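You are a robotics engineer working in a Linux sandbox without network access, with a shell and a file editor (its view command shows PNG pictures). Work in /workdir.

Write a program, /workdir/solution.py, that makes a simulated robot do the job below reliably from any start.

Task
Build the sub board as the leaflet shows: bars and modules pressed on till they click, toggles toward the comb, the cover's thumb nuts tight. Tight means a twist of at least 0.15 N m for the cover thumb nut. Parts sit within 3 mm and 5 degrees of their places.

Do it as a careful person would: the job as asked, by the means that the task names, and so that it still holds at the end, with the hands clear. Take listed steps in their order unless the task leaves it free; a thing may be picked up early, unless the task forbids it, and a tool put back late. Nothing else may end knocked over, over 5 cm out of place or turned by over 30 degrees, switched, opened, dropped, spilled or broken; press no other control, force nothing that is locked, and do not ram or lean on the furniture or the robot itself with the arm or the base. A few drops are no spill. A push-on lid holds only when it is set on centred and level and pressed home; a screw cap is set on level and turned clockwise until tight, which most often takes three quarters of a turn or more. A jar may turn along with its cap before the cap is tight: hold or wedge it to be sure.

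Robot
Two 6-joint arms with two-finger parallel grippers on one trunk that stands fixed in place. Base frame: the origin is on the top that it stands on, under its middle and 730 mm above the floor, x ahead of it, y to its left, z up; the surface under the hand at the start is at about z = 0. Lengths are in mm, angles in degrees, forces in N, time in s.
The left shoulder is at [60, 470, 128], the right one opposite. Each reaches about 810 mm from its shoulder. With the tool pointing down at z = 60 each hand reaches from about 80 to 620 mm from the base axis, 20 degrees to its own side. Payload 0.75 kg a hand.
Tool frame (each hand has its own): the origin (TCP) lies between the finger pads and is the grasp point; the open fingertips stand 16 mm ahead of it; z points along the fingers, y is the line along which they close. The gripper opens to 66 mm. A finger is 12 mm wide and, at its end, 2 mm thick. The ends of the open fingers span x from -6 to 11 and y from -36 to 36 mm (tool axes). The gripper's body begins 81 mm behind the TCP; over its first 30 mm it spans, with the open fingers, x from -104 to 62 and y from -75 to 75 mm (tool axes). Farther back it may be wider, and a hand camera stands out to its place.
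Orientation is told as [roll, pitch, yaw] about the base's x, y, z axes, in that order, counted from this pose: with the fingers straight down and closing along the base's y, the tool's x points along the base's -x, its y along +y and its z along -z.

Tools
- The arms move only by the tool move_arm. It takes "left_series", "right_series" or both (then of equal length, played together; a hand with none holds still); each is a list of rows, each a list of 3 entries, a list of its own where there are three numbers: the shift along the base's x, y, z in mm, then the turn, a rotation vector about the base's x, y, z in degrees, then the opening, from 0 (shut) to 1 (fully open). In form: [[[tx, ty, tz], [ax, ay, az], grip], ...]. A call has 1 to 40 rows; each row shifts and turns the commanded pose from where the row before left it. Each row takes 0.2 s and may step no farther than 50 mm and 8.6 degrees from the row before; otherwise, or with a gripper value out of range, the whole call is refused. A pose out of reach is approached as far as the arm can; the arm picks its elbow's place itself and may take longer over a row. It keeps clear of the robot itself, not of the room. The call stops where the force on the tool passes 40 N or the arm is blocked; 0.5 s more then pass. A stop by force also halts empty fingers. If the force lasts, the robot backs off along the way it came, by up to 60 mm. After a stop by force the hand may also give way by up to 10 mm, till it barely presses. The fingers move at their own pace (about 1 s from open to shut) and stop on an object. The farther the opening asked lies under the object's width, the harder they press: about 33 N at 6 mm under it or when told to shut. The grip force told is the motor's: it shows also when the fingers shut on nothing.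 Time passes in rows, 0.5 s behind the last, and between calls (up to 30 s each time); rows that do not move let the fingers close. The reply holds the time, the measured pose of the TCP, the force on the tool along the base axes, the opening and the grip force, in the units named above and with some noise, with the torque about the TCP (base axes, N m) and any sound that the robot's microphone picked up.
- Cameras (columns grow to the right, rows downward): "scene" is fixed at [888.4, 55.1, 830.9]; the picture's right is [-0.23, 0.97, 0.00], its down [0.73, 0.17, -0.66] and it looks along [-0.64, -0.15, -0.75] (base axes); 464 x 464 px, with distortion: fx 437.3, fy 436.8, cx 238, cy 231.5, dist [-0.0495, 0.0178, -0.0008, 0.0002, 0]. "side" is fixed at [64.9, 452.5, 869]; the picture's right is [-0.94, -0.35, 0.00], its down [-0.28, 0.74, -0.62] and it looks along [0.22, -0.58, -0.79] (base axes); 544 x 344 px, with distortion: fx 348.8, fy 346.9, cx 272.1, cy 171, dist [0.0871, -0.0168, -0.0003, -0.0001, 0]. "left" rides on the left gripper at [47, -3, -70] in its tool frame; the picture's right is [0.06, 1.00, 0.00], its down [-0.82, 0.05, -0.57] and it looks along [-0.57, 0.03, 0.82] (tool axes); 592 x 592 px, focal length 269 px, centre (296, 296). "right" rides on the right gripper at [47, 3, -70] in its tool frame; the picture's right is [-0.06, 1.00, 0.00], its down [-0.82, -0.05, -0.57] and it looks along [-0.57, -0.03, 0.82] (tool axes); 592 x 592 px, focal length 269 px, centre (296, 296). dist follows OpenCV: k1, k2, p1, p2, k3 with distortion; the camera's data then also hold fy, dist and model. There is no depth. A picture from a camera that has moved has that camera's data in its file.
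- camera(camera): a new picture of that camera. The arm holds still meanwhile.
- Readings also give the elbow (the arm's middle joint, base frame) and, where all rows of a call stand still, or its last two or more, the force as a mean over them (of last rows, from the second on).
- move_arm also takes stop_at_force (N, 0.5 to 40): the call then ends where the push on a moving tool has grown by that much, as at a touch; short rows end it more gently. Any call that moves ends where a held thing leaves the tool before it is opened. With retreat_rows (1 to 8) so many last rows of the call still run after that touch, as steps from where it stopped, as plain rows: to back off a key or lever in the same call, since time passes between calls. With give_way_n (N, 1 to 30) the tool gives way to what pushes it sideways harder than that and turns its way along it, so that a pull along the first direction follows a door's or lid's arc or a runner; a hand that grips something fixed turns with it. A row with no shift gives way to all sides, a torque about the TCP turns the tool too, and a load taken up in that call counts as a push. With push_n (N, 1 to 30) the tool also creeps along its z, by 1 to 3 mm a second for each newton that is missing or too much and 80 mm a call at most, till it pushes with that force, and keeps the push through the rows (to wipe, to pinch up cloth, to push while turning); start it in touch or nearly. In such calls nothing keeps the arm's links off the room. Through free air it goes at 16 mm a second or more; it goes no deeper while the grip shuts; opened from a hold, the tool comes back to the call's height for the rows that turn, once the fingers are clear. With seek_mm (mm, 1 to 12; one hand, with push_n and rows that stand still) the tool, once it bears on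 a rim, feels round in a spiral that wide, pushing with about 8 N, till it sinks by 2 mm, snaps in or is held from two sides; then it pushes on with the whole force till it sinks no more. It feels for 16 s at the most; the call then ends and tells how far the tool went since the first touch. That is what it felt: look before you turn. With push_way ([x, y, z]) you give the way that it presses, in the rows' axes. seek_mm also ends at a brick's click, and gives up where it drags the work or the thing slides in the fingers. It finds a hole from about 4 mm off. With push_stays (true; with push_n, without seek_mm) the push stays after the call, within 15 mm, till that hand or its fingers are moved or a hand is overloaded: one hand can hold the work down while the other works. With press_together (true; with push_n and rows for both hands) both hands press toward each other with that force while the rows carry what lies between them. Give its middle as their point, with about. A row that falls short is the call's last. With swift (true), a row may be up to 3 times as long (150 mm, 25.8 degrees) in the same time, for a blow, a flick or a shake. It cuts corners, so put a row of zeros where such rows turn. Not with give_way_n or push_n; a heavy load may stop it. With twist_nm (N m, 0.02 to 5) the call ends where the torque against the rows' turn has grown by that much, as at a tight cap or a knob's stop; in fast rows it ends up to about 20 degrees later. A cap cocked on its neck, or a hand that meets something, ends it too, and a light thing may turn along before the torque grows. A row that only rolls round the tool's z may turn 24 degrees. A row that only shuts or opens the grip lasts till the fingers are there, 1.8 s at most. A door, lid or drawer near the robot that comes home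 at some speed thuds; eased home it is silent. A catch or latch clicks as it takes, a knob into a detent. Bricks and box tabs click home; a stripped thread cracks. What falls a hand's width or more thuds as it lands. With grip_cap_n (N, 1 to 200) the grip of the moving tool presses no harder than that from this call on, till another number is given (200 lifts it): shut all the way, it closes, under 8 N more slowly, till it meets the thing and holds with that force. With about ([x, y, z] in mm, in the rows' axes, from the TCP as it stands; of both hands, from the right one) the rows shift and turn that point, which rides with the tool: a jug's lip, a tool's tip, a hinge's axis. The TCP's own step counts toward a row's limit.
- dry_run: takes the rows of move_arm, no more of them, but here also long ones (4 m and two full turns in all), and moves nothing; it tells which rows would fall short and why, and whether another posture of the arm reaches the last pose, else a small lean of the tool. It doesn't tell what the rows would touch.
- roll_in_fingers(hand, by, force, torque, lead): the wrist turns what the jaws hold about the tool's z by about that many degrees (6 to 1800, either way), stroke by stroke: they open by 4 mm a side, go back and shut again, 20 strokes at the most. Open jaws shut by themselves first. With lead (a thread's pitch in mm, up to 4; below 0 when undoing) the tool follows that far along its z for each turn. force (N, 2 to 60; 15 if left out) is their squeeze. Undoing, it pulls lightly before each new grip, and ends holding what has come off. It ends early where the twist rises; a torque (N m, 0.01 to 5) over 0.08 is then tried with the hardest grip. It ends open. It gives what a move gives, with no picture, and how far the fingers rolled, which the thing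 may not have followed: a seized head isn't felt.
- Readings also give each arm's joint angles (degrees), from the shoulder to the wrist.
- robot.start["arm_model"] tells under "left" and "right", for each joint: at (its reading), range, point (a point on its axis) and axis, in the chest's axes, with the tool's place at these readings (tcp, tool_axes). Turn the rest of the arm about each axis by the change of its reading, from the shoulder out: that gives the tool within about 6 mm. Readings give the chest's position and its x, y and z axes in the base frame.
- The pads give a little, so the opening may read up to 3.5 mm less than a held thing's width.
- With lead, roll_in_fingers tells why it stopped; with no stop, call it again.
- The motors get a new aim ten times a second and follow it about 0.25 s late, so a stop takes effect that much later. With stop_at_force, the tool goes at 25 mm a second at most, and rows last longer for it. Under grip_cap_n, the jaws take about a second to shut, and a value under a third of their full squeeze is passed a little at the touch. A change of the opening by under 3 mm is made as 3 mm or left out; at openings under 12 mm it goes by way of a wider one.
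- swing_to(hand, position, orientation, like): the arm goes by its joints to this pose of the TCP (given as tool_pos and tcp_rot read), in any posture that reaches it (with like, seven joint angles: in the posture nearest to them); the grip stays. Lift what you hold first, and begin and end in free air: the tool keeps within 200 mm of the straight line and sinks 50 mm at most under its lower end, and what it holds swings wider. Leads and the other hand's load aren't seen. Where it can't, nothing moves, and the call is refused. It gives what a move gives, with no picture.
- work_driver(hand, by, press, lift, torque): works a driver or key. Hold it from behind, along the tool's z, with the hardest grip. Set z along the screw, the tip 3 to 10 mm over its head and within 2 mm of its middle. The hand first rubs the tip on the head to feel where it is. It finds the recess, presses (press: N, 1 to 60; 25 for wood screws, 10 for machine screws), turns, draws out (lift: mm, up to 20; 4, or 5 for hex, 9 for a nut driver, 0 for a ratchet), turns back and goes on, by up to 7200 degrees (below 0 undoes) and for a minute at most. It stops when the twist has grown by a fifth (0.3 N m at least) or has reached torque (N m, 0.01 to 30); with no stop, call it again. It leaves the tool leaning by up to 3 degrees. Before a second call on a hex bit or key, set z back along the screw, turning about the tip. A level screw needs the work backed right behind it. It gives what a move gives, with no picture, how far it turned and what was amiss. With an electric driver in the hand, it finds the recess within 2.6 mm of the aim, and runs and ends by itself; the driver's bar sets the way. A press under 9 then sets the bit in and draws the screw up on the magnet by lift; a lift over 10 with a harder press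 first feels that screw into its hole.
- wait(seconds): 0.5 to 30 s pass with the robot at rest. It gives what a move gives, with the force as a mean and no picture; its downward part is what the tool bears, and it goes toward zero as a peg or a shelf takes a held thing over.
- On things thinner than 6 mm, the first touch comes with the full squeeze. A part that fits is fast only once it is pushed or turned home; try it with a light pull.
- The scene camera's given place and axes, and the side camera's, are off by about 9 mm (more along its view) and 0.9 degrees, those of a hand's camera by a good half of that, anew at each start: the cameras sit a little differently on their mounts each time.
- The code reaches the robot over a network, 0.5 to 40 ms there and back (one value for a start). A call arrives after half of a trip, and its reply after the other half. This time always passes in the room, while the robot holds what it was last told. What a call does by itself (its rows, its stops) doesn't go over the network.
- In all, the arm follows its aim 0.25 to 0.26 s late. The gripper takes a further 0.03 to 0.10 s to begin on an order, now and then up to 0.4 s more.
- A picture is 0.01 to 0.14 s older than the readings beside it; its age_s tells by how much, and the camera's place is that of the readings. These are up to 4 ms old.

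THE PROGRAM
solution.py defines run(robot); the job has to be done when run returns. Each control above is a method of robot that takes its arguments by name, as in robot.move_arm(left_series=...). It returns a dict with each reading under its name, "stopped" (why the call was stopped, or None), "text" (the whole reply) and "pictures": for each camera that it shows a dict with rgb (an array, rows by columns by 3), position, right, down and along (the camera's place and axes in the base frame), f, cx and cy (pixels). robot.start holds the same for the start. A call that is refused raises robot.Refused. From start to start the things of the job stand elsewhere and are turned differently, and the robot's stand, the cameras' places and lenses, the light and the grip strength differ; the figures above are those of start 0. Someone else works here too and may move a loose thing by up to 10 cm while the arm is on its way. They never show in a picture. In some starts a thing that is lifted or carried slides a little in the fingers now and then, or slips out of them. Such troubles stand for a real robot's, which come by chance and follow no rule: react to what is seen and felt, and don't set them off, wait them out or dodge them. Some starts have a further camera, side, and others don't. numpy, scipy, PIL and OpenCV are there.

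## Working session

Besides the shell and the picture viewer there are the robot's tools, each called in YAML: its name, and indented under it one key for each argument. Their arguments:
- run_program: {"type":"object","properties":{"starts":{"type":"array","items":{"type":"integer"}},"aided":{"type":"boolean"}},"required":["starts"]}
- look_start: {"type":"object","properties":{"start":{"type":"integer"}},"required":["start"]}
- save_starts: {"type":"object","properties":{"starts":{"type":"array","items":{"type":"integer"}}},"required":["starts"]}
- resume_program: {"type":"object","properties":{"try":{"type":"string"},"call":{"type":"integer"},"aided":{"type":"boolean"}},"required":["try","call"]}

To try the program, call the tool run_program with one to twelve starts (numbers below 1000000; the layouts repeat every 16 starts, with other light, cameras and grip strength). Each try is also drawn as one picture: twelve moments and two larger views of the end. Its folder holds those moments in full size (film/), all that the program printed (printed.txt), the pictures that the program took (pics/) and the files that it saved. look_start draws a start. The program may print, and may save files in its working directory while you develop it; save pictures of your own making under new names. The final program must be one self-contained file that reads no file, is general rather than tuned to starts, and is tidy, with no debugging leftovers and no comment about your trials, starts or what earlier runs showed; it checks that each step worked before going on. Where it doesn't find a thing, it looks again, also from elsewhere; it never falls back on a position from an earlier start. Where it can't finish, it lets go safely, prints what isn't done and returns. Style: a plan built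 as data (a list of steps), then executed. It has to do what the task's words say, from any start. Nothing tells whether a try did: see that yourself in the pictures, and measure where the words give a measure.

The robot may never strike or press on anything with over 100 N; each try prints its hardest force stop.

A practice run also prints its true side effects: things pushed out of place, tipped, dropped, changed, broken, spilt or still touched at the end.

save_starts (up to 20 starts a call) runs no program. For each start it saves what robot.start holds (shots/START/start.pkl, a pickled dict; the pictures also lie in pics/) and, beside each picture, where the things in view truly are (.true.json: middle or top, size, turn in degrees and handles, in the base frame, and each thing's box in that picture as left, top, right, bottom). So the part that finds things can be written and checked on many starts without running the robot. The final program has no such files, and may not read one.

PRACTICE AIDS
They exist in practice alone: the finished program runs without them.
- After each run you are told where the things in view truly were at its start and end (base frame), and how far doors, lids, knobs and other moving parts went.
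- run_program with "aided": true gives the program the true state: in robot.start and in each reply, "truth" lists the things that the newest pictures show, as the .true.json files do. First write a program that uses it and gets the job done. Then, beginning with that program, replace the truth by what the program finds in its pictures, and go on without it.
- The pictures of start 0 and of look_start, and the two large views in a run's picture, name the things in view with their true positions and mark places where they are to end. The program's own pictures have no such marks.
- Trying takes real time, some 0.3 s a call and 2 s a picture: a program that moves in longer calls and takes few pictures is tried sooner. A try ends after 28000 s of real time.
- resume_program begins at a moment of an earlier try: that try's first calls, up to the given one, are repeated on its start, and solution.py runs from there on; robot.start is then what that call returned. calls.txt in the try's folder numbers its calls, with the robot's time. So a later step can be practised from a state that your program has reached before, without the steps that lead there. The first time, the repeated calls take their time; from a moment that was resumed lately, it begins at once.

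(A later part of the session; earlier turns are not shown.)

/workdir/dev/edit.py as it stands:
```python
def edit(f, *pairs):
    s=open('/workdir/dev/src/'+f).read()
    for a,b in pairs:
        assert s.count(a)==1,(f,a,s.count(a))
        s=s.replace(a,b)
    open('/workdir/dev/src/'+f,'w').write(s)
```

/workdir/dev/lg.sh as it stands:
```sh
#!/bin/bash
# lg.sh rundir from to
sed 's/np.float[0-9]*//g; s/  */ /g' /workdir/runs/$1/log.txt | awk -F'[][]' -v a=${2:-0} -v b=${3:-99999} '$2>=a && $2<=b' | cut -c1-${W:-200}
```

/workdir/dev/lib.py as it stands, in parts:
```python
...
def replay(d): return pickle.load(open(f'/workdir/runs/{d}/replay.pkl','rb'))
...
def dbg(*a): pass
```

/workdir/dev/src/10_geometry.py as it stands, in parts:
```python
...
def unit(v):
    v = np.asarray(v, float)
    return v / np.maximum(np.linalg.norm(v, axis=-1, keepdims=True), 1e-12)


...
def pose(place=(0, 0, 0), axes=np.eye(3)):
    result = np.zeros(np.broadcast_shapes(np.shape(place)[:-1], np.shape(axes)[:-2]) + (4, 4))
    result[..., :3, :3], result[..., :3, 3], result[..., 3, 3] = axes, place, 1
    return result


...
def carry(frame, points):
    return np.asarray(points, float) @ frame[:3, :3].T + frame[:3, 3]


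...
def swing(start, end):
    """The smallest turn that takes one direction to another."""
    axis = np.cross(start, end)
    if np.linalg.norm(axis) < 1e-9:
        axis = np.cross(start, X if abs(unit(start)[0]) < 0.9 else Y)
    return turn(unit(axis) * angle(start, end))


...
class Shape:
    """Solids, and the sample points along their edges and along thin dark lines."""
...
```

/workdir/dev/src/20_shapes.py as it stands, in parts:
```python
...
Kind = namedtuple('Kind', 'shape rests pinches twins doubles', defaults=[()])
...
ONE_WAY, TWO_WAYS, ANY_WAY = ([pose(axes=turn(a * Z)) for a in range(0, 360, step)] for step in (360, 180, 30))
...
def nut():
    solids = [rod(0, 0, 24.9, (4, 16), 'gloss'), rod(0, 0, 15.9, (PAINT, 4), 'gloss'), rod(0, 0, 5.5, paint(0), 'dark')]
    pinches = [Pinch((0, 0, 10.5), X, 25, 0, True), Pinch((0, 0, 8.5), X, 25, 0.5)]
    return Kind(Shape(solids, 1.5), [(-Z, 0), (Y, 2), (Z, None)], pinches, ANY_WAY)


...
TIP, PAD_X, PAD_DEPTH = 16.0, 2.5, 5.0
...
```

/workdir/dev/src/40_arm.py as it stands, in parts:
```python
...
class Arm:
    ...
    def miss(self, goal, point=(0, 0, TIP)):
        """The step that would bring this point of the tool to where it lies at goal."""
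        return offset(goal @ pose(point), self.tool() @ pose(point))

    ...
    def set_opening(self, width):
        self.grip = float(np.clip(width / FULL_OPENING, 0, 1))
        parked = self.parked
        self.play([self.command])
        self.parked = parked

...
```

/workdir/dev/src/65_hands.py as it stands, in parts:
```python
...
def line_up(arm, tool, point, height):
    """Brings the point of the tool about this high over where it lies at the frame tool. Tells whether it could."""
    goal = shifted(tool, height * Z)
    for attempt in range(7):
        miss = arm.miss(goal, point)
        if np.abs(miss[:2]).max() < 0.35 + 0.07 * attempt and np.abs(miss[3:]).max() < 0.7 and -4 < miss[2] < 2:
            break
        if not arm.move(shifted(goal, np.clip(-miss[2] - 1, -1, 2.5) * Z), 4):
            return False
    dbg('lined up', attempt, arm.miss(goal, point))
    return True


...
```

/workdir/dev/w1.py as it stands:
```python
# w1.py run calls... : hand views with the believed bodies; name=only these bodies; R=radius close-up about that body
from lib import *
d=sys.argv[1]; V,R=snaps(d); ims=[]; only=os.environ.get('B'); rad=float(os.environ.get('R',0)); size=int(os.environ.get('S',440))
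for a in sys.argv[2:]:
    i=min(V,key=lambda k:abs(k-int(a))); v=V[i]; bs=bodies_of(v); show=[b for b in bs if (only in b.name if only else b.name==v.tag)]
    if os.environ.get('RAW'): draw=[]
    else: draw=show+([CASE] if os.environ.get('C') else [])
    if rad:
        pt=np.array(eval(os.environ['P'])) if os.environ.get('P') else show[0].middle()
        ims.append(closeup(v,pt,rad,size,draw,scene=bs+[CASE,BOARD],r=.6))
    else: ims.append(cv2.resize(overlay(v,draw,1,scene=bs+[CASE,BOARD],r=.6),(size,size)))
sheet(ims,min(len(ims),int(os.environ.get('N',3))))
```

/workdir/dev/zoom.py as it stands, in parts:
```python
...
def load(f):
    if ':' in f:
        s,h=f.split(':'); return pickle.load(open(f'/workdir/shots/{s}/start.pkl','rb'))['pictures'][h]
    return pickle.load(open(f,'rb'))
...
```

```bash
cd /workdir/dev; W=200 ./lg.sh 021_start11 100 260 | grep -v " bear\| roll\|in hand" | head -70
```

```text
[101] set down [ 2.53 -0.82 1.65 -0.53 -0.42 -0.28] [-1.3 -2.8 10.8]
[104] LEG cable entry 1 right (0, 0, 15) True [ 217.43 -479.13 14.9 ] [376.6 -93. 26.4] 0.00
[109] examine cable entry 1 [((0.86), (0.61)), ((0.81), (0.58))] 0.68 66.24 [ 0.67 -0.38 0.91 -0.16 -0.05 0.06]
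[112] descent [ 0.06 0.53 0.71 -0.15 -0.06 -0.33] [0.5 0.4 3.4]
[113] grip 9.80 11 [ 0.26 0.53 0.91 -0.15 -0.06 -0.33] [-0.2 0. -0.2 0. 0. -0. ]
[126] lined up 6 [ 0.24 -0.59 1.67 0.1 -0.08 -0.02]
[127] sunk [ -0.61 -1.86 -18.83 -0.28 0.24 -0.02] [4.9 7.2 1.9] False
[128] steered [ -0.51 -1.46 -18.43 -0.28 0.24 -0.02] [ 2.9 4.2 -0.7]
[129] wiggled [ -0.35 1.38 -17.04 0.02 0.13 0.38] [6.1 8.7 0.4]
[130] sunk [ 0.62 -0.2 -11.23 0.21 -0.17 0.38] [-2.2 -2.6 2.4] False
[131] lowered [ 0. -1. -0.82 -0.07 0.05 0.38] [-0.9 -1.8 8. ]
[133] by vision [ 0.34 -0.15 0.91 0.29 -0.09 0.13] [(377, -43, 39, -90, 0), (377, 11, 35, -90, 0)]
[140] RESULT cable entry 1 0.45 0.53 [-0.26 0.3 0.38 -0.3 -2.36 -0.01] [(376, -43, 38, -90, 2), (377, 11, 35, -90, 0)]
[140] CHECKPOINT cable entry
[140] MISHAP cable entry there is no way to take hold of it
[144] seek cable entry 0 238.84 -533.67 [('cable entry 0', array([ 232.62, -524.68, 22.87]))]
[144] LEG cable entry 0 right (0, 0, 15) True [ 232.86 -521.69 12.03] [ 376.6 -148. 23.6] 15.50
[148] examine cable entry 0 [((0.63), (0.41)), ((0.59), (0.44))] 0.48 68.45 [ -1.17 -7.23 16.15 18.23 169.96 55.16]
[148] MISHAP cable entry there is no way to take hold of it
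[152] seek cable entry 0 232.11 -525.05 []
[156] seek cable entry 0 232.11 -525.05 []
[160] seek cable entry 0 220 -490 []
[164] seek cable entry 0 400 -440 []
[168] seek cable entry 0 150 -330 []
[172] seek cable entry 0 240 -290 []
[176] seek cable entry 0 440 -200 []
[180] seek cable entry 0 150 -130 []
[184] seek cable entry 0 290 -90 []
[188] seek cable entry 0 440 -20 []
[193] seek cable entry 0 140 120 [('cable entry 0', array([ 233.39, -531.72, 18.19]))]
[193] LEG cable entry 0 right (0, 0, 15) False [ 232.71 -542.95 18.19] [ 220. -480. 14.9] 30.00
[198] examine cable entry 0 [((0.52), (0.3)), ((0.51), (0.3))] 0.41 51.47 [ 0.34 25.08 -0.39 0.02 -0.05 -179.94]
[198] LEG cable entry 0 right (0, 0, 15) False [ 233.04 -517.88 17.79] [ 220. -250. 14.9] 44.97
[202] examine cable entry 0 [((0.85), (0.45)), ((0.8), (0.43))] 0.53 65.54 [-0.41 1.13 -0.17 -6.81 1.27 -2.38]
[205] SAID ["right hand out of reach, approached as far as the arm can: row 3 (row 3: the arm would meet the robot's body; short by 3.0 mm and 0.0 degrees)"]
[205] descent [ 0.59 -0.21 -9.86 -0. 0.17 -0.21] [ 1.2 -1. 4.9]
[206] MISHAP cable entry the fingers did not get hold of it
[206] LEG cable entry 0 right (0, 0, 15) False [ 232.63 -516.74 17.62] [ 120. -240. -0.1] 53.08
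[213] examine cable entry 0 [((0.73), (0.41)), ((0.71), (0.42))] 0.40 80.03 [ 0.73 3.51 0.05 6.86 -1.26 -0.29]
[216] SAID ["right hand out of reach, approached as far as the arm can: row 2 (row 2: the arm would meet the robot's body; short by 3.0 mm and 0.0 degrees)"]
[216] descent [ 0.56 -0.67 -14.78 -0.28 -0.25 -0.19] [-1.4 1.6 2.9]
[217] MISHAP cable entry the fingers did not get hold of it
[217] LEG cable entry 0 right (0, 0, 15) False [ 233.36 -513.23 17.67] [ 220. -250. 14.9] 45.04
[224] examine cable entry 0 [((0.71), (0.31)), ((0.78), (0.32))] 0.46 63.17 [ -2.96 -22.04 0.26 0.26 -0.12 178.62]
[224] LEG cable entry 0 right (0, 0, 11.5) False [ 230.4 -535.27 17.93] [ 220. -480. 14.9] 29.98
[229] examine cable entry 0 [((0.55), (0.31)), ((0.54), (0.31))] 0.38 44.76 [ 0.64 -6.41 -0.41 -0. -0.02 2.97]
[232] descent [ 0.86 0.34 -1.45 -0.11 -0.14 -0.06] [1.7 0.5 2.7]
[233] grip 9.80 11 [ 0.62 1. -0.99 0.11 0.01 -0.16] [ 0.2 -0.6 -0.5 -0.22 -0.15 0.1 ]
[239] set down [-0.17 0.13 -0.6 -0. 0.05 -0.16] [ 0. -4.9 16.6]
[242] LEG cable entry 0 right (0, 0, 15) True [ 220.16 -480.14 14.9 ] [ 376.6 -148. 23.6] 0.00
[247] examine cable entry 0 [((0.45), (0.38)), ((0.29), (0.42))] 0.33 58.79 [-0.87 0.16 9.86 0.46 3.19 0.87]
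[247] local search None
[251] seek cable entry 0 220.16 -480.14 [('cable entry 0', array([ 223.04, -484.55, 32.58]))]
[251] LEG cable entry 0 right (0, 0, 15) False [ 217.23 -474.92 32.59] [ 220. -250. 14.9] 45.05
[255] examine cable entry 0 [((0.82), (0.6)), ((0.79), (0.55))] 0.80 57.31 [-0.07 0.13 -0.21 -0.14 -0.01 -0.59]
[258] descent [ 0.27 0.62 -0.1 -0.15 0.03 0.49] [0.7 0.2 3.6]
[259] grip 9.80 11 [ 0.6 0.54 0.1 -0.08 -0.1 0.45] [-0.3 0.1 -0.2 -0.06 0.12 0.04]
```

```bash
cd /workdir/dev; B="nut 0" R=40 S=330 N=4 python3 w1.py 021_start10 1019 1021 1027 1029 1039 1041 1048 1050 1052 1060 1062 1068 && echo ok; python3 - <<'E'
import pickle
L=pickle.load(open('/workdir/runs/021_start10/replay.pkl','rb'))
for i in (0,1019,1021,1027,1041,1050,1060):
    print(i,[(t['centre'],t['tilt'],t['size']) for t in L[i][2].get('truth',[]) if 'nut' in t['name']])
E
```

```text
ok
0 [([163.0, -249.0, 9.0], 0, [25.0, 25.0, 17.0])]
1019 [([222.0, 58.0, 98.0], 1, [25.0, 25.0, 17.0])]
1021 [([222.0, 58.0, 98.0], 1, [25.0, 25.0, 17.0])]
1027 [([222.0, 58.0, 98.0], 1, [25.0, 25.0, 17.0])]
1041 [([222.0, 58.0, 98.0], 1, [25.0, 25.0, 17.0])]
1050 [([222.0, 58.0, 98.0], 1, [25.0, 25.0, 17.0])]
1060 [([221.0, 58.0, 98.0], 1, [25.0, 25.0, 17.0])]
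```

View /workdir/v/a.png

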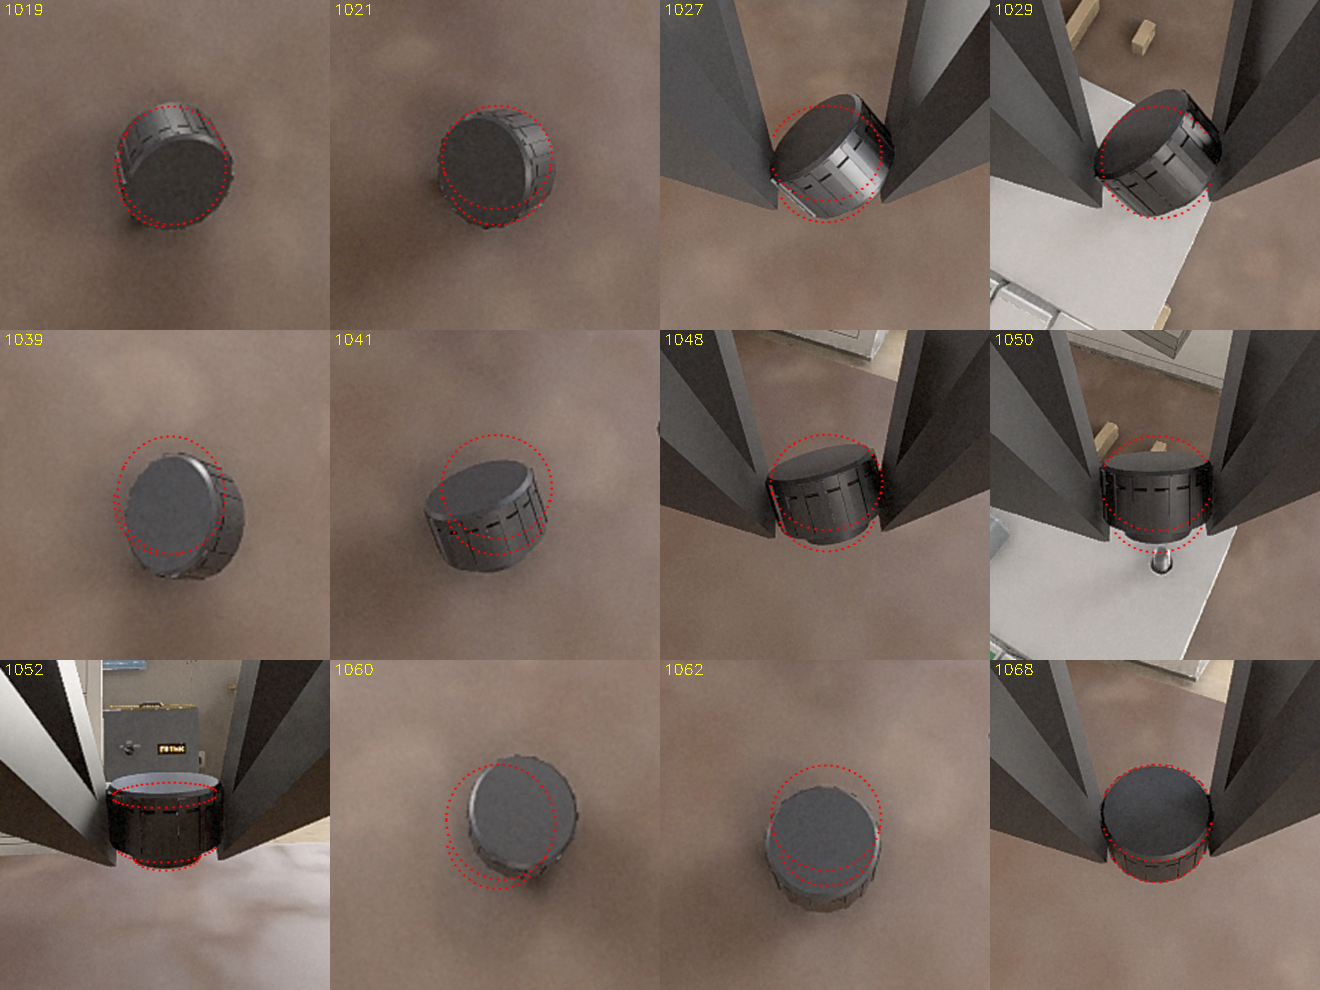

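```bash
cd /workdir/dev; cat src/35_search.py
```

```text
# ----------------------------------------------------------------------------------------------
# Searching pictures for a part: by its colours first, then by its edges
# ----------------------------------------------------------------------------------------------
WORK_AREA = np.array([(30, -640, -5), (640, 400, 130)])
CELL = 2
Skin = namedtuple('Skin', 'points normals material area')
Find = namedtuple('Find', 'frame fit fill worth')
NEUTRAL = [MATERIALS.index(name) for name in ('white', 'case', 'grey', 'steel', 'black', 'gloss', 'dark')]
BELIEVED = 0.72


def tint(rgb):
    """Two measures of hue and one of brightness."""
    red, green, blue = np.moveaxis(np.log(np.asarray(rgb, np.float32) + 12), -1, 0)
    return np.stack([red - blue, green - (red + blue) / 2, (red + green + blue) / 3], axis=-1)


def tint_density(tints, usual, glossy):
    """How likely each tint is for a material whose usual tint is given."""
    hue = np.hypot(*usual[:2])
    way = usual[:2] / max(hue, 1e-6)
    widths = np.array([0.06 + 0.12 * hue, 0.02 + 0.05 * hue, 0.6 if glossy else 0.38], np.float32)
    away = tints - usual.astype(np.float32)
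    if hue > 0.15:
        away = away @ np.array([[way[0], -way[1], 0], [way[1], way[0], 0], [0, 0, 1]], np.float32)
    return (1 + ((away / widths) ** 2).sum(-1) / 6) ** -4.5 / widths.prod()


@functools.cache
def skin_of(shape):
    """Sample points of a shape's outside, but for its screws, each with the area that it stands for."""
    pitch, rows = shape.radius / 45, []
    for axis, side in itertools.product(range(3), (1, -1)):
        ticks = [np.arange(low + pitch / 2, high, pitch) for low, high in shape.bounds.T]
        ticks[axis] = [shape.middle[axis]]
        eye = shape.middle + 2000 * side * np.eye(3)[axis]
        rays = (np.array(list(itertools.product(*ticks))) - eye) / 2000
        depth, solid, normal = shape.cast(eye, rays)
        met = np.isfinite(depth)
        rows.append(np.c_[eye + rays[met] * depth[met, None], normal[met], shape.material[solid[met]],
                          pitch ** 2 * np.abs(normal[met, axis])])
    rows, kept = np.vstack(rows), []
    for material in np.unique(rows[:, 6]):
        own = np.random.default_rng(0).permutation(rows[rows[:, 6] == material])
        share = len(own) / len(rows)
        if share > 0.1 or MATERIALS[int(material)] not in ('steel', 'grey'):
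            kept.append(own[:int(220 * share) + 14])
            kept[-1][:, 7] *= len(own) / len(kept[-1]) * (2.5 if share < 0.1 else 1)
    kept = np.vstack(kept).astype(np.float32)
    return Skin(kept[:, :3], kept[:, 3:6], kept[:, 6].astype(int), kept[:, 7])


class Evidence:
    """For each spot of a view: how much more it looks like each material than like the known scene."""

    def __init__(self, view, scene):
        self.view = view
        self.size = view.size // CELL
        columns, rows = np.meshgrid(*(np.arange(n) for n in self.size))
        pixels = CELL * np.c_[columns.ravel(), rows.ravel()] + (CELL - 1) / 2
        self.rays = view.rays(pixels)
        hits = cast(scene, view.eye, self.rays)
        blind = cv2.erode(view.blind_depth(pixels).reshape(rows.shape), np.ones((3, 3), np.uint8)).ravel()
        self.depth = np.minimum(hits.depth, blind)
        self.material = np.where(blind < hits.depth, MATERIALS.index('black'), hits.material)
        self.open = (blind > hits.depth) & np.isfinite(hits.depth)
        tints = tint(cv2.resize(view.rgb, tuple(self.size), interpolation=cv2.INTER_AREA)).reshape(-1, 3)
        usual = tint(PALETTE)
        some = np.flatnonzero(self.open & (self.depth < 2 * view.eye[2]) & (hits.normal[:, 2] > 0.7))[::7]
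        for _ in range(5 if len(some) else 0):
            away = tints[some] - usual[self.material[some]]
            agree = np.exp(-0.5 * ((away / (0.1, 0.05, 0.4)) ** 2).sum(1))
            usual += agree @ away / (agree.sum() + 5)
        self.density = np.array([tint_density(tints, colour - 0.15 * Z, name == 'gloss')
                                 for name, colour in zip(MATERIALS, usual)])
        self.weigh()
        self.drop_large(False)

    def weigh(self):
        expected = np.zeros(len(self.depth), np.float32)
        for material in np.unique(self.material[self.material >= 0]):
            near = cv2.dilate((self.material == material).astype(np.uint8).reshape(self.size[::-1]), None)
            expected = np.maximum(expected, self.density[material] * near.ravel())
        anything = expected + 0.1 * self.density.max(0) + 0.1
        self.odds = np.maximum(np.log(self.density / anything + 1e-6), -2.3) / 2.3 * self.open

    def drop_large(self, everywhere):
        """Leaves out unexplained patches that are too wide for a small part, or only those of the floor."""
        strange = (self.odds[NEUTRAL].max(0) > 0.2) | (self.material == MATERIALS.index('dark'))
        width = int(48 * self.view.focal / max(self.view.eye[2], 60) / CELL)
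        patches = cv2.medianBlur(strange.astype(np.uint8).reshape(self.size[::-1]), 5)
        patches = cv2.morphologyEx(patches, cv2.MORPH_OPEN, cv2.getStructuringElement(cv2.MORPH_ELLIPSE, (width, width)))
        aside = self.view.eye[1] + self.rays[:, 1] * np.minimum(self.depth, 1e4) < BOARD_Y[0] - 30
        self.open &= (cv2.dilate(patches, None, iterations=2).ravel() == 0) | ~(everywhere | aside)
        self.odds *= self.open

    def add(self, body):
        hits = cast([body], self.view.eye, self.rays)
        first = hits.depth < self.depth
        self.depth[first], self.material[first] = hits.depth[first], hits.material[first]
        self.weigh()

    def likeness(self, skin, frames):
        """For each frame: the area of the skin that looks right less what looks wrong, and all that shows."""
        seen = (inverse(self.view.frame) @ frames).astype(np.float32)
        local = carry_all(seen, skin.points)
        depth = np.maximum(local[..., 2], 1)
        facing = -np.einsum('fnk,fnk->fn', skin.normals @ np.swapaxes(seen[:, :3, :3], 1, 2), local)
        column, row = (((self.view.centre[k] + 0.5 + self.view.focal * local[..., k] / depth) / CELL).astype(int)
                       for k in (0, 1))
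        inside = (column > 0) & (column < self.size[0]) & (row > 0) & (row < self.size[1])
        index = np.where(inside, row * self.size[0] + column, 0)
        shows = inside & (depth < self.depth[index] + 4) & self.open[index]
        area = np.maximum(facing, 0) / np.linalg.norm(local, axis=2) * skin.area * shows
        lit = 0.35 + 0.65 * np.maximum(frames[:, 2, :3].astype(np.float32) @ skin.normals.T, 0)
        return (area * lit * np.maximum(self.odds[skin.material, index], -lit)).sum(1), (area * lit).sum(1)

    def contrast(self, first, second):
        """For each spot where two bodies would look different: how much more it looks like the first."""
        hits = [cast([body], self.view.eye, self.rays) for body in (first, second)]
        materials = np.array([np.where(hit.depth < self.depth, hit.material, self.material) for hit in hits])
        rows = np.flatnonzero((materials[0] != materials[1]) & self.open)
        density = self.density[materials[:, rows], rows] + 0.03 * self.density[:, rows].max(0) + 0.03
        return np.tanh(np.log(density[0] / density[1]) / 2)

    def spots(self, skin, near, reach):
        """Points of the known scene that seem hidden by the skin's materials, their rays, and how surely."""
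        odds = self.odds[np.unique(skin.material)].max(0).astype(np.float32).reshape(self.size[::-1])
        odds = cv2.blur(odds, (3, 3)).ravel()
        rows = np.flatnonzero((odds > 0.3) & self.open)
        points = self.view.eye + self.rays[rows] * self.depth[rows, None]
        wanted = (np.all((points > WORK_AREA[0]) & (points < WORK_AREA[1]), axis=1)
                  & (np.linalg.norm(points[:, :2] - near[:2], axis=1) < reach))
        return np.c_[points, self.rays[rows], odds[rows] ** 2 * self.depth[rows] ** 2][wanted]


def laid_down(shape, relief, places, axes):
    """Frames of a shape with these axes and its middle over these places, lowered till it touches."""
    frames = pose(places - axes @ shape.middle, axes)
    points = carry_all(frames, shape.points[::len(shape.points) // 200 + 1])
    frames[:, 2, 3] -= (points[..., 2] - relief.under(points, -2)).min(1)
    return frames


def difference(kind, frames, frame):
    """How far the part's corners move at most between each of the frames and frame, twins counted alike."""
    corners = np.array(list(itertools.product(*kind.shape.bounds.T)))
    there = carry_all(frame @ np.array(kind.twins), corners)
    return np.linalg.norm(carry_all(frames, corners)[:, None] - there, axis=3).max(2).min(1)


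def leaders(kind, frames, worth, among, count):
    """The best frames that are unlike each other and not all at one spot."""
    order, best = np.flatnonzero(among)[np.argsort(-worth[among])[:600]], []
    places = carry_all(frames, kind.shape.middle[None])[:, 0, :2]
    while len(order) and len(best) < count:
        best.append(order[0])
        order = order[difference(kind, frames[order], frames[best[-1]]) > 0.4 * kind.shape.radius]
        same_spot = np.linalg.norm(places - places[best[-1]], axis=1) < kind.shape.radius
        if same_spot[best].sum() >= 0.6 * count:
            order = order[~same_spot[order]]
    return best


def guesses(kind, evidence, relief, near, reach, spurned):
    """The likeliest frames of a part by its colours, level ones and leaning ones."""
    rng, shape, skin = np.random.default_rng(2), kind.shape, skin_of(kind.shape)
    spots = [e.spots(skin, near, reach) for e in evidence]
    evidence = [e for e, found in zip(evidence, spots) if len(found) > 3]
    if not evidence:
        return []

    def chance(places):
        """Less for places off the board's end, and near those that have been looked into."""
        odds = np.exp(np.minimum(places[:, 1] - BOARD_Y[0] + 50, 0) / 35)
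        for place in spurned:
            odds[np.linalg.norm(places[:, :2] - place[:2], axis=1) < 1.3 * shape.radius] *= 0.02
        return odds

    total, spots = 2500, np.vstack(spots)
    weights = spots[:, 6] * chance(spots)
    spots = spots[rng.choice(len(spots), total, p=weights / weights.sum())]
    rests = np.array([swing(down, -Z) for down, _ in kind.rests])
    axes = turn(rng.uniform(0, 360, (total, 1)) * Z) @ rests[rng.integers(len(rests), size=total)]
    height = np.abs(axes[:, 2]) @ (shape.bounds[1] - shape.bounds[0]) * rng.uniform(0.3, 1, total)
    places = spots[:, :3] + spots[:, 3:6] * (height / np.minimum(spots[:, 5], -0.3))[:, None]
    for scale, count in ((1, 40), (0.6, 26), (0.35, 16), (0.2, 12), (0.1, 8), (0, 6)):
        frames = laid_down(shape, relief, places, axes)
        worth = sum(e.likeness(skin, frames)[0] for e in evidence)
        worth = np.where(frames[:, 2, 3] < 110, np.minimum(worth, worth * chance(places)), -np.inf)
        rest = np.array([angle(axes @ down, -Z) < 1 for down, _ in kind.rests])
        level = rest.any(0)
        best = leaders(kind, frames, worth, level, count) + leaders(kind, frames, worth, ~level, count // 2)
        best = list(dict.fromkeys(best + [i for own in rest for i in leaders(kind, frames, worth, own, count // 6)]))
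        if scale:
            parents = np.repeat(best, 30)
            jitter = rng.normal(size=(len(parents), 6)) * scale * np.r_[[0.3 * shape.radius] * 3, 25, 25, 25]
            jitter[:, 3:5] *= rng.random((len(parents), 1)) < np.where(level[parents, None], 0.25, 1)
            jitter[::30] = 0
            places, axes = places[parents] + jitter[:, :3], turn(jitter[:, 3:]) @ axes[parents]
    return [frames[i] for i in best if worth[i] > 0.3 * worth.max() > 0]


def confirm(part, frame, evidence, scene, relief, spread):
    """Fits the part's edges near frame, lying level if it will, and weighs the result."""
    shape, skin = part.shape, skin_of(part.shape)
    views = [e.view for e in evidence if e.likeness(skin, frame[None])[1][0] > 0.1 * shape.radius ** 2]

    def weighed(frame, fit):
        right, area = np.sum([e.likeness(skin, frame[None]) for e in evidence], axis=0)[:, 0]
        fill = right / max(area, 0.35 * shape.radius ** 2)
        hover = frame[2, 3] - laid_down(shape, relief, carry(frame, shape.middle), frame[None, :3, :3])[0, 2, 3]
        return Find(frame, fit, fill, fit.score * min(1, fit.support / 12) + fill / 2 - max(abs(hover) - 2, 0) / 30)

    free = weighed(*fit_body(views, part.moved(frame), scene, spread, 600))
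    axes = free.frame[:3, :3]
    down = min((axes @ down for down, _ in part.kind.rests), key=lambda down: down[2])
    if angle(down, -Z) > 16 or free.worth < BELIEVED - 0.25:
        return free
    frame = laid_down(shape, relief, carry(free.frame, shape.middle), (swing(down, -Z) @ axes)[None])[0]
    level = weighed(*fit_body(views, part.moved(frame), scene, doubt((2, 2, 0.6), (0.4, 0.4, 3)), 200, 2))
    return level if level.worth > free.worth - 0.04 else free._replace(worth=free.worth - 0.04)


def tell_apart(part, find, evidence, scene, relief):
    """The find, or one of its doubles where the colours speak for that."""
    for _ in range(2):
        frames = [find.frame @ double for double in part.kind.doubles]
        votes = [np.concatenate([e.contrast(part.moved(frame), part.moved(find.frame)) for e in evidence])
                 for frame in frames]
        votes = [vote.sum() / (len(vote) + 20) for vote in votes]
        dbg('doubles', votes) if max(votes, default=-1) > -0.3 else None
        if max(votes, default=0) <= 0:
            break
        find = confirm(part, frames[np.argmax(votes)], evidence, scene, relief, doubt(1, 2))
    return find


def look_alikes(part, relief):
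    """The part's frame, and for a small part also its frame upside down."""
    frames = [part.frame]
    if part.shape.radius < 25:
        axes = part.frame[:3, :3] @ turn(180 * Y)
        frames.append(laid_down(part.shape, relief, part.middle(), axes[None])[0])
    return frames


def search(part, evidence, scene, relief, near=np.zeros(2), reach=np.inf):
    """The best find of the part within reach of near, or None."""
    spurned = []
    for _ in range(3):
        frames = guesses(part.kind, evidence, relief, near, reach, spurned)
        finds = [confirm(part, frame, evidence, scene, relief, doubt(2 + part.shape.radius / 30, 5)) for frame in frames]
        best = max(finds, key=lambda find: find.worth, default=None)
        if best is None or best.worth > BELIEVED:
            return best and tell_apart(part, best, evidence, scene, relief)
        spurned += [carry(frame, part.shape.middle) for frame in frames[:2]]
    return None


def search_all(parts, views, scene):
    """Gives frames to those of the parts that the views show: the large ones first, the surest first."""
    scene, evidence = list(scene), [Evidence(view, scene) for view in views]

    def accept(part, find):
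        part.frame = find.frame
        scene.append(part)
        for e in evidence:
            e.add(part)

    relief = Relief(scene)
    for part in parts:
        if part.nest is not None and part.last_seen is None:
            find = confirm(part, part.nest, evidence, scene, relief, doubt(1.5, 1))
            if find.worth > BELIEVED + 0.05:
                accept(part, tell_apart(part, find, evidence, scene, relief))
    for least in (1e6, 8e4, 2e4, 0):
        wanted = [part for part in parts if part.frame is None and np.ptp(part.shape.bounds, axis=0).prod() > least]
        if least == 2e4:
            for e in evidence:
                e.drop_large(True)
        while wanted:
            relief = Relief(scene)
            finds = [(search(part, evidence, scene, relief), part) for part in {p.shape: p for p in wanted}.values()]
            finds = sorted((pair for pair in finds if pair[0]), key=lambda pair: -pair[0].worth)
            taken = []
            for find, part in finds:
                if all(np.linalg.norm(carry(find.frame, part.shape.middle) - other.middle()) > other.shape.radius
                       for other in taken):
                    accept(part, find)
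                    taken.append(part)
            wanted = [part for part in wanted if part.frame is None and any(part.shape is p.shape for _, p in finds)]
```

```bash
cd /workdir/dev; W=210 ./lg.sh 021_start15 925 990 | grep -v " bear\| roll\|in hand" | head -40; W=150 ./lg.sh 021_start2 | grep -A60 "CHECKPOINT sub board" | grep "roll\|stroke\|regrip" | head -50
```

```text
[926] seek cover thumb nut 0 240 -290 []
[930] seek cover thumb nut 0 220 -490 [('cover thumb nut 0', array([ 202.6 , -530.36, 10.8 ]))]
[930] LEG cover thumb nut 0 right (0, 0, 10.5) False [ 202.77 -522.37 10.54] [ 350. -480. 14.96] 43.18
[934] SAID ["right hand out of reach, approached as far as the arm can: row 24 (row 24: the arm would meet the robot's body; short by 12.0 mm and 0.0 degrees)"]
[936] examine cover thumb nut 0 [((0.39), (0.69)), ((0.26), (0.35))] 0.65 57.18 [-0.03 0.78 0.96 1.57 -0.26 2.3 ]
[939] SAID ["right hand out of reach, approached as far as the arm can: row 3 (row 3: the arm would meet the robot's body; short by 5.0 mm and 0.0 degrees)"]
[939] descent [ -0.61 1.83 -12.65 0.54 0.28 -0.22] [ 2.1 -0.4 3.6]
[940] MISHAP cover thumb nut the fingers did not get hold of it
[940] LEG cover thumb nut 0 right (0, 0, 10.5) False [ 202.74 -521.59 11.51] [ 430. -480. 14.96] 29.75
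[942] SAID ["stopped in row 7 (right hand): the arm was blocked (arm near the robot's body); the commanded pose is now the measured one"]
[947] examine cover thumb nut 0 [((0.54), (0.59)), ((0.3), (0.34))] 0.53 39.51 [-0.12 -0.14 -0.5 -3.12 -0.06 0.65]
[950] SAID ["right hand out of reach, approached as far as the arm can: row 2 (row 2: the arm would meet the robot's body; short by 4.0 mm and 1.0 degrees)"]
[950] descent [ -0.85 2.65 -17.55 0.27 0.13 0. ] [-0.6 -1.3 3.4]
[951] MISHAP cover thumb nut the fingers did not get hold of it
[951] LEG cover thumb nut 0 right (0, 0, 10.5) False [ 202.62 -521.73 11.01] [ 430. -480. 14.96] 41.63
[958] examine cover thumb nut 0 [((0.53), (0.68)), ((0.36), (0.38))] 0.68 41.90 [ 0.36 -0.13 0.15 -1.03 -0.05 -0.34]
[961] SAID ["right hand out of reach, approached as far as the arm can: row 2 (row 2: the arm would meet the robot's body; short by 5.0 mm and 0.0 degrees)", "stopped in row 2 (right hand): the arm was blocked 
[961] descent [ 2.04 -1.47 -15.52 -0.39 -0.13 0.54] [ 0. 0. -0.1]
[962] MISHAP cover thumb nut the fingers did not get hold of it
[962] LEG cover thumb nut 0 right (0, 0, 10.5) False [ 202.98 -521.87 11.17] [ 350. -480. 14.96] 40.60
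[964] SAID ["stopped in row 2 (right hand): the arm was blocked (arm near the robot's body); the commanded pose is now the measured one"]
[969] examine cover thumb nut 0 [((0.4), (0.69)), ((0.24), (0.35))] 0.66 57.31 [-0.26 0.22 0.13 2.03 0.04 -0.1 ]
[972] descent [ 0.5 1.14 1.4 -0.18 -0.38 0.11] [ 0.8 -1.7 3.5]
[973] grip 23.30 25 [ 0.21 0.81 1.59 -0.17 -0. 0.05] [ 0.22 0.34 -0.19 -0.01 -0.38 0.06]
[979] set down [-0.7 0.19 -0.27 0.24 0.27 0.2 ] [-0.1 -2.1 10.8]
[982] LEG cover thumb nut 0 right (0, 0, 10.5) True [ 350.72 -480.22 14.96] [ 354. -193. 92.] 0.00
[987] examine cover thumb nut 0 [((0.67), (0.62)), ((0.64), (0.44))] 0.64 50.01 [-0.95 0.5 -0.1 0. -0.08 -0. ]
[990] descent [ 0.28 0.68 0.92 0.22 -0.23 0.03] [ 0.7 -0.6 3.2]
[700] regrip 23.20 [-0.6 0.13 0.49 -0.28 0.98 0.09] [-0.33 -0.03 -0.6 -0.48 0.73 0.09]
[708] roll -12.81 0.09 0.04 [-3.6 -7.1 -5. ]
[715] stroke None 0.05 [0.03 0.29 0.02] []
[720] regrip 23.50 [-0.22 0.01 -0.9 -0.34 0.7 0.18] [ 0.22 0.19 0.61 -0.09 0.5 0.19]
[735] stroke None 0.05 [0.59 0.56 1.92] []
[744] regrip 23.90 [-0.79 -1. -1.48 -0.37 0.21 0.24] [-0.79 -0.06 -1.48 -0.24 0.18 0.44]
[756] roll 83.42 0.10 0.06 [1.4 1.5 0.2]
[759] stroke None 0.04 [ 0.64 -0.95 -1.46] []
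[764] regrip 23.00 [-0.75 -0.21 -0.99 -0.03 0.42 0.13] [-0.64 0.08 0.51 -0.11 0.36 -0.17]
[774] roll 34.85 0.09 0.05 [0.3 1.7 0.1]
[775] roll 58.55 0.09 0.05 [ 1.5 5.5 -0.1]
[779] stroke None 0.03 [ 1.03 -0.17 1.13] []
[784] regrip 23.20 [-0.25 0.45 -0.08 0.11 0.02 0.03] [-0.2 0.22 -0.07 -0.01 -0.17 0.24]
[787] roll -133.03 0.09 0.05 [ -4.1 -11.5 -0.3]
[799] stroke None 0.03 [ 0.84 -1.12 1.05] []
[804] regrip 23.90 [-0.37 -0.13 0.93 0.19 0.08 -0.22] [-0.19 0.05 0.62 0.14 0.16 -0.32]
[814] roll 34.87 0.09 0.06 [-0.2 -0.8 -1.8]
[819] stroke None 0.03 [0.95 0.56 0.73] []
[825] regrip 23.00 [-0.33 -0.14 -0.08 -0.2 -0.06 -0.09] [-0.29 0.16 0.03 0.14 -0.2 -0.09]
[828] roll -133.30 0.08 0.04 [ -4.5 -10.9 0.6]
[831] roll -61.17 0.08 0.05 [-3. -8.2 3.1]
[833] roll -13.47 0.08 0.05 [-1.5 -4.3 3.3]
[835] roll 33.36 0.15 0.12 [-1.8 -3.7 3.6]
[836] roll 39.50 0.13 0.09 [-2. -4.5 4.3]
[837] roll 45.43 0.17 0.13 [-1.7 -3.9 3.4]
[838] roll 51.50 0.12 0.08 [-2.5 -5.1 4.2]
[839] roll 57.50 0.10 0.07 [-2.7 -5.2 0.7]
[840] roll 63.40 0.10 0.06 [-2.7 -5.4 4.3]
[841] roll 87.23 0.11 0.07 [-0.2 -1.4 4.4]
[842] roll 93.15 0.21 0.16 [0.5 3.9 8.1]
[843] roll 99.35 0.16 0.11 [0. 0.4 4.7]
[844] roll 105.12 0.19 0.15 [-1.7 0.2 4.5]
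[845] roll 111.79 0.15 0.10 [0.5 1.9 6.7]
[846] roll 117.61 0.18 0.14 [1.4 4. 6.1]
[847] roll 123.50 0.18 0.14 [1.9 3.1 5.8]
[848] roll 129.51 0.20 0.15 [1.7 3.7 5.8]
[849] roll 134.88 0.25 0.20 [1.1 3. 5.7]
[850] roll 141.17 0.27 0.23 [-0.9 -2.6 1.1]
[851] roll 146.69 0.32 0.28 [-1.3 -2.9 0. ]
[851] stroke None 0.04 [ 1.4 -1.74 0.95] []
[856] regrip 23.90 [-0.23 -0.34 0.62 0.16 0.3 -0.04] [ 0.37 -0.68 0.33 0.02 0.33 -0.04]
[858] roll -141.18 0.35 0.31 [2.7 5.8 0.5]
[858] stroke 3.47 0.04 [ 0.41 -0.51 0.32] []
```

```bash
cd /workdir/dev; python3 - <<'E'
from edit import edit
edit('src/20_shapes.py',
("    return Kind(Shape(solids, 1.5), [(-Z, 0), (Y, 2), (Z, None)], pinches, ANY_WAY)",
 "    rests = [(-Z, 0), (Y, 2), (Z, None), (unit((0, 0.66, -0.75)), None)]\n    return Kind(Shape(solids, 1.5), rests, pinches, ANY_WAY)"))
E
cat edit.py; grep -n "pinch" src/*.py | grep -v "^src/20"; ./lg.sh 021_start13 | grep "comb" | cut -c1-170
```

```text
def edit(f, *pairs):
    s=open('/workdir/dev/src/'+f).read()
    for a,b in pairs:
        assert s.count(a)==1,(f,a,s.count(a))
        s=s.replace(a,b)
    open('/workdir/dev/src/'+f,'w').write(s)
src/50_plan.py:119:Grasps = namedtuple('Grasps', 'frames widths costs groups pinches')
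src/50_plan.py:120:Leg = namedtuple('Leg', 'part arm row grasp pinch origin target final')
src/50_plan.py:127:    """Every tool frame, in the part's frame, that takes one of its pinches. Twins share a group."""
src/50_plan.py:129:    for number, pinch in enumerate(kind.pinches):
src/50_plan.py:130:        first = -Z if abs(pinch.axis[2]) < 0.5 else X
src/50_plan.py:132:            along, across = turn(degrees * pinch.axis) @ first, side * pinch.axis
src/50_plan.py:134:            frame = pose(pinch.point, np.c_[np.cross(across, along), across, along]) @ inverse(pose(pad))
src/50_plan.py:135:            rows += [(twin @ frame, pinch.width, pinch.cost, 48 * number + group, number) for twin in kind.twins]
src/50_plan.py:248:    rows = rows[[goal is not None and kind.pinches[number].seats for number in grasps.pinches[rows]]]
src/50_plan.py:274:    leg = Leg(part, arms[column // groups], taken, start_frames[column], kind.pinches[grasps.pinches[taken]],
src/65_hands.py:20:def centred(in_hand, pinch):
src/65_hands.py:22:    point, axis = carry(in_hand, pinch.point), in_hand[:3, :3] @ pinch.axis
src/65_hands.py:24:    return pose(point * (1, 0, 1) - axes @ pinch.point, axes)
src/65_hands.py:36:        arm.set_opening(leg.pinch.width + 2 * APPROACH_GAP)
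src/65_hands.py:47:    opening = widest_opening(arm, bench.relief(part), grasp, leg.pinch.width)
src/65_hands.py:57:        dbg('grip', arm.opening, leg.pinch.width, arm.miss(grasp), offset(arm.tool(), before))
src/65_hands.py:58:        if abs(arm.opening + 1 - leg.pinch.width) < 4:
src/65_hands.py:60:            arm.in_hand = arm.anchor = centred(inverse(arm.tool()) @ part.frame, leg.pinch)
src/70_job.py:87:                dbg('LEG', leg.part.name, leg.arm.side, leg.pinch.point, leg.final, leg.origin[:3, 3], leg.target[:3, 3], angle((leg.origin @ leg.grasp)[:3, 2], -Z))
[689] LEG comb busbar right (-12, 0, 18.5) True [ 400.16 -155.69 15.09] [ 253.5 -111. 60.7] 20.51
[693] examine comb busbar [((0.77), (0.81))] 0.80 146.49 [-0.71 -0.33 -0.32 -0.17 1.31 -0.07]
[702] in hand comb busbar 0.52 0.66 [-0.53 0.05 -0.13 0.02 -0.1 0.25] [-1.09 -0.02 -0.49 0.52 -2.16 0.21] TAKEN
[704] in hand comb busbar 0.53 0.60 [ 0.06 -0.05 -0.03 -0.07 -0.03 0.12] [ 1. -0.25 0.81 0.03 4.16 0.82] 
[706] in hand comb busbar 0.40 0.59 [-0.04 -0.09 -0.05 -0. 0.02 -0.02] [ 1.1 -0.46 -0.14 -0.42 3.4 0.22] TAKEN
[717] in hand comb busbar 0.39 0.47 [ 0.06 -0.12 0.22 0.02 0.04 -0.06] [ 0.26 -0.12 0.98 -0.04 1.54 -0.13] 
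[717] in hand comb busbar 0.39 0.46 [ 0.06 -0.12 0.22 0.02 0.04 -0.06] [ 0.25 -0.13 1.06 0.1 1.64 -0.21] 
[724] RESULT comb busbar 0.26 0.30 [-0.31 0.13 1.12 2.46 0.67 0.37] [(244, -61, 73, -90, 2)]
[724] CHECKPOINT comb busbarTraceback (most recent call last):
  File "<stdin>", line 2, in <module>
  File "/workdir/dev/edit.py", line 2, in edit
    s=open('/workdir/dev/src/'+f).read()
      ~~~~^^^^^^^^^^^^^^^^^^^^^^^
FileNotFoundError: [Errno 2] No such file or directory: '/workdir/dev/src/src/20_shapes.py'
```

```bash
cd /workdir/dev; cp -r src src_old21; python3 - <<'E'
from edit import edit
edit('20_shapes.py',
("    return Kind(Shape(solids, 1.5), [(-Z, 0), (Y, 2), (Z, None)], pinches, ANY_WAY)",
 "    rests = [(-Z, 0), (Y, 2), (Z, None), (unit((0, 0.66, -0.75)), None)]\n    return Kind(Shape(solids, 1.5), rests, pinches, ANY_WAY)"))
edit('50_plan.py',
("'frames widths costs groups pinches')","'frames widths costs groups seats')"),
("'part arm row grasp pinch origin target final')","'part arm row grasp square width origin target final')"),
("48 * number + group, number) for twin","48 * number + group, pinch.seats) for twin"),
("    rows = rows[[goal is not None and kind.pinches[number].seats for number in grasps.pinches[rows]]]\n","    rows = rows[grasps.seats[rows] & (goal is not None)]\n"),
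("start_frames[column], kind.pinches[grasps.pinches[taken]],","start_frames[column], grasps.frames[taken], grasps.widths[taken],"))
edit('65_hands.py',
('''def centred(in_hand, pinch):
    """How a part sits once the fingers have squared it up between them."""
    point, axis = carry(in_hand, pinch.point), in_hand[:3, :3] @ pinch.axis
    axes = swing(axis, np.sign(axis[1]) * Y) @ in_hand[:3, :3]
    return pose(point * (1, 0, 1) - axes @ pinch.point, axes)
''','''def centred(in_hand, square):
    """How a part sits once the fingers have squared it up between them. square is the grasp as it should be."""
    pinched = carry(square, (PAD_X, 0, TIP - PAD_DEPTH))
    axes = swing(in_hand[:3, :3] @ square[:3, 1], Y) @ in_hand[:3, :3]
    return pose(carry(in_hand, pinched) * (1, 0, 1) - axes @ pinched, axes)
'''),
("arm.set_opening(leg.pinch.width + 2","arm.set_opening(leg.width + 2"),
("grasp, leg.pinch.width)\n    arm.set","grasp, leg.width)\n    arm.set"),
("arm.opening, leg.pinch.width, arm","arm.opening, leg.width, arm"),
("arm.opening + 1 - leg.pinch.width","arm.opening + 1 - leg.width"),
("@ part.frame, leg.pinch)","@ part.frame, leg.square)"),
("    dbg('lined up', attempt, arm.miss(goal, point))\n    return True","    dbg('lined up', attempt, arm.miss(goal, point))\n    return np.abs(arm.miss(goal, point)[:2]).max() < 4"))
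edit('70_job.py',("leg.pinch.point, leg.final","carry(leg.square, (PAD_X, 0, TIP - PAD_DEPTH)), leg.final"))
E
B="comb" R=75 S=480 N=3 python3 w1.py 021_start13 693 702 706 717 722 724 && echo ok
```

```text
ok
```

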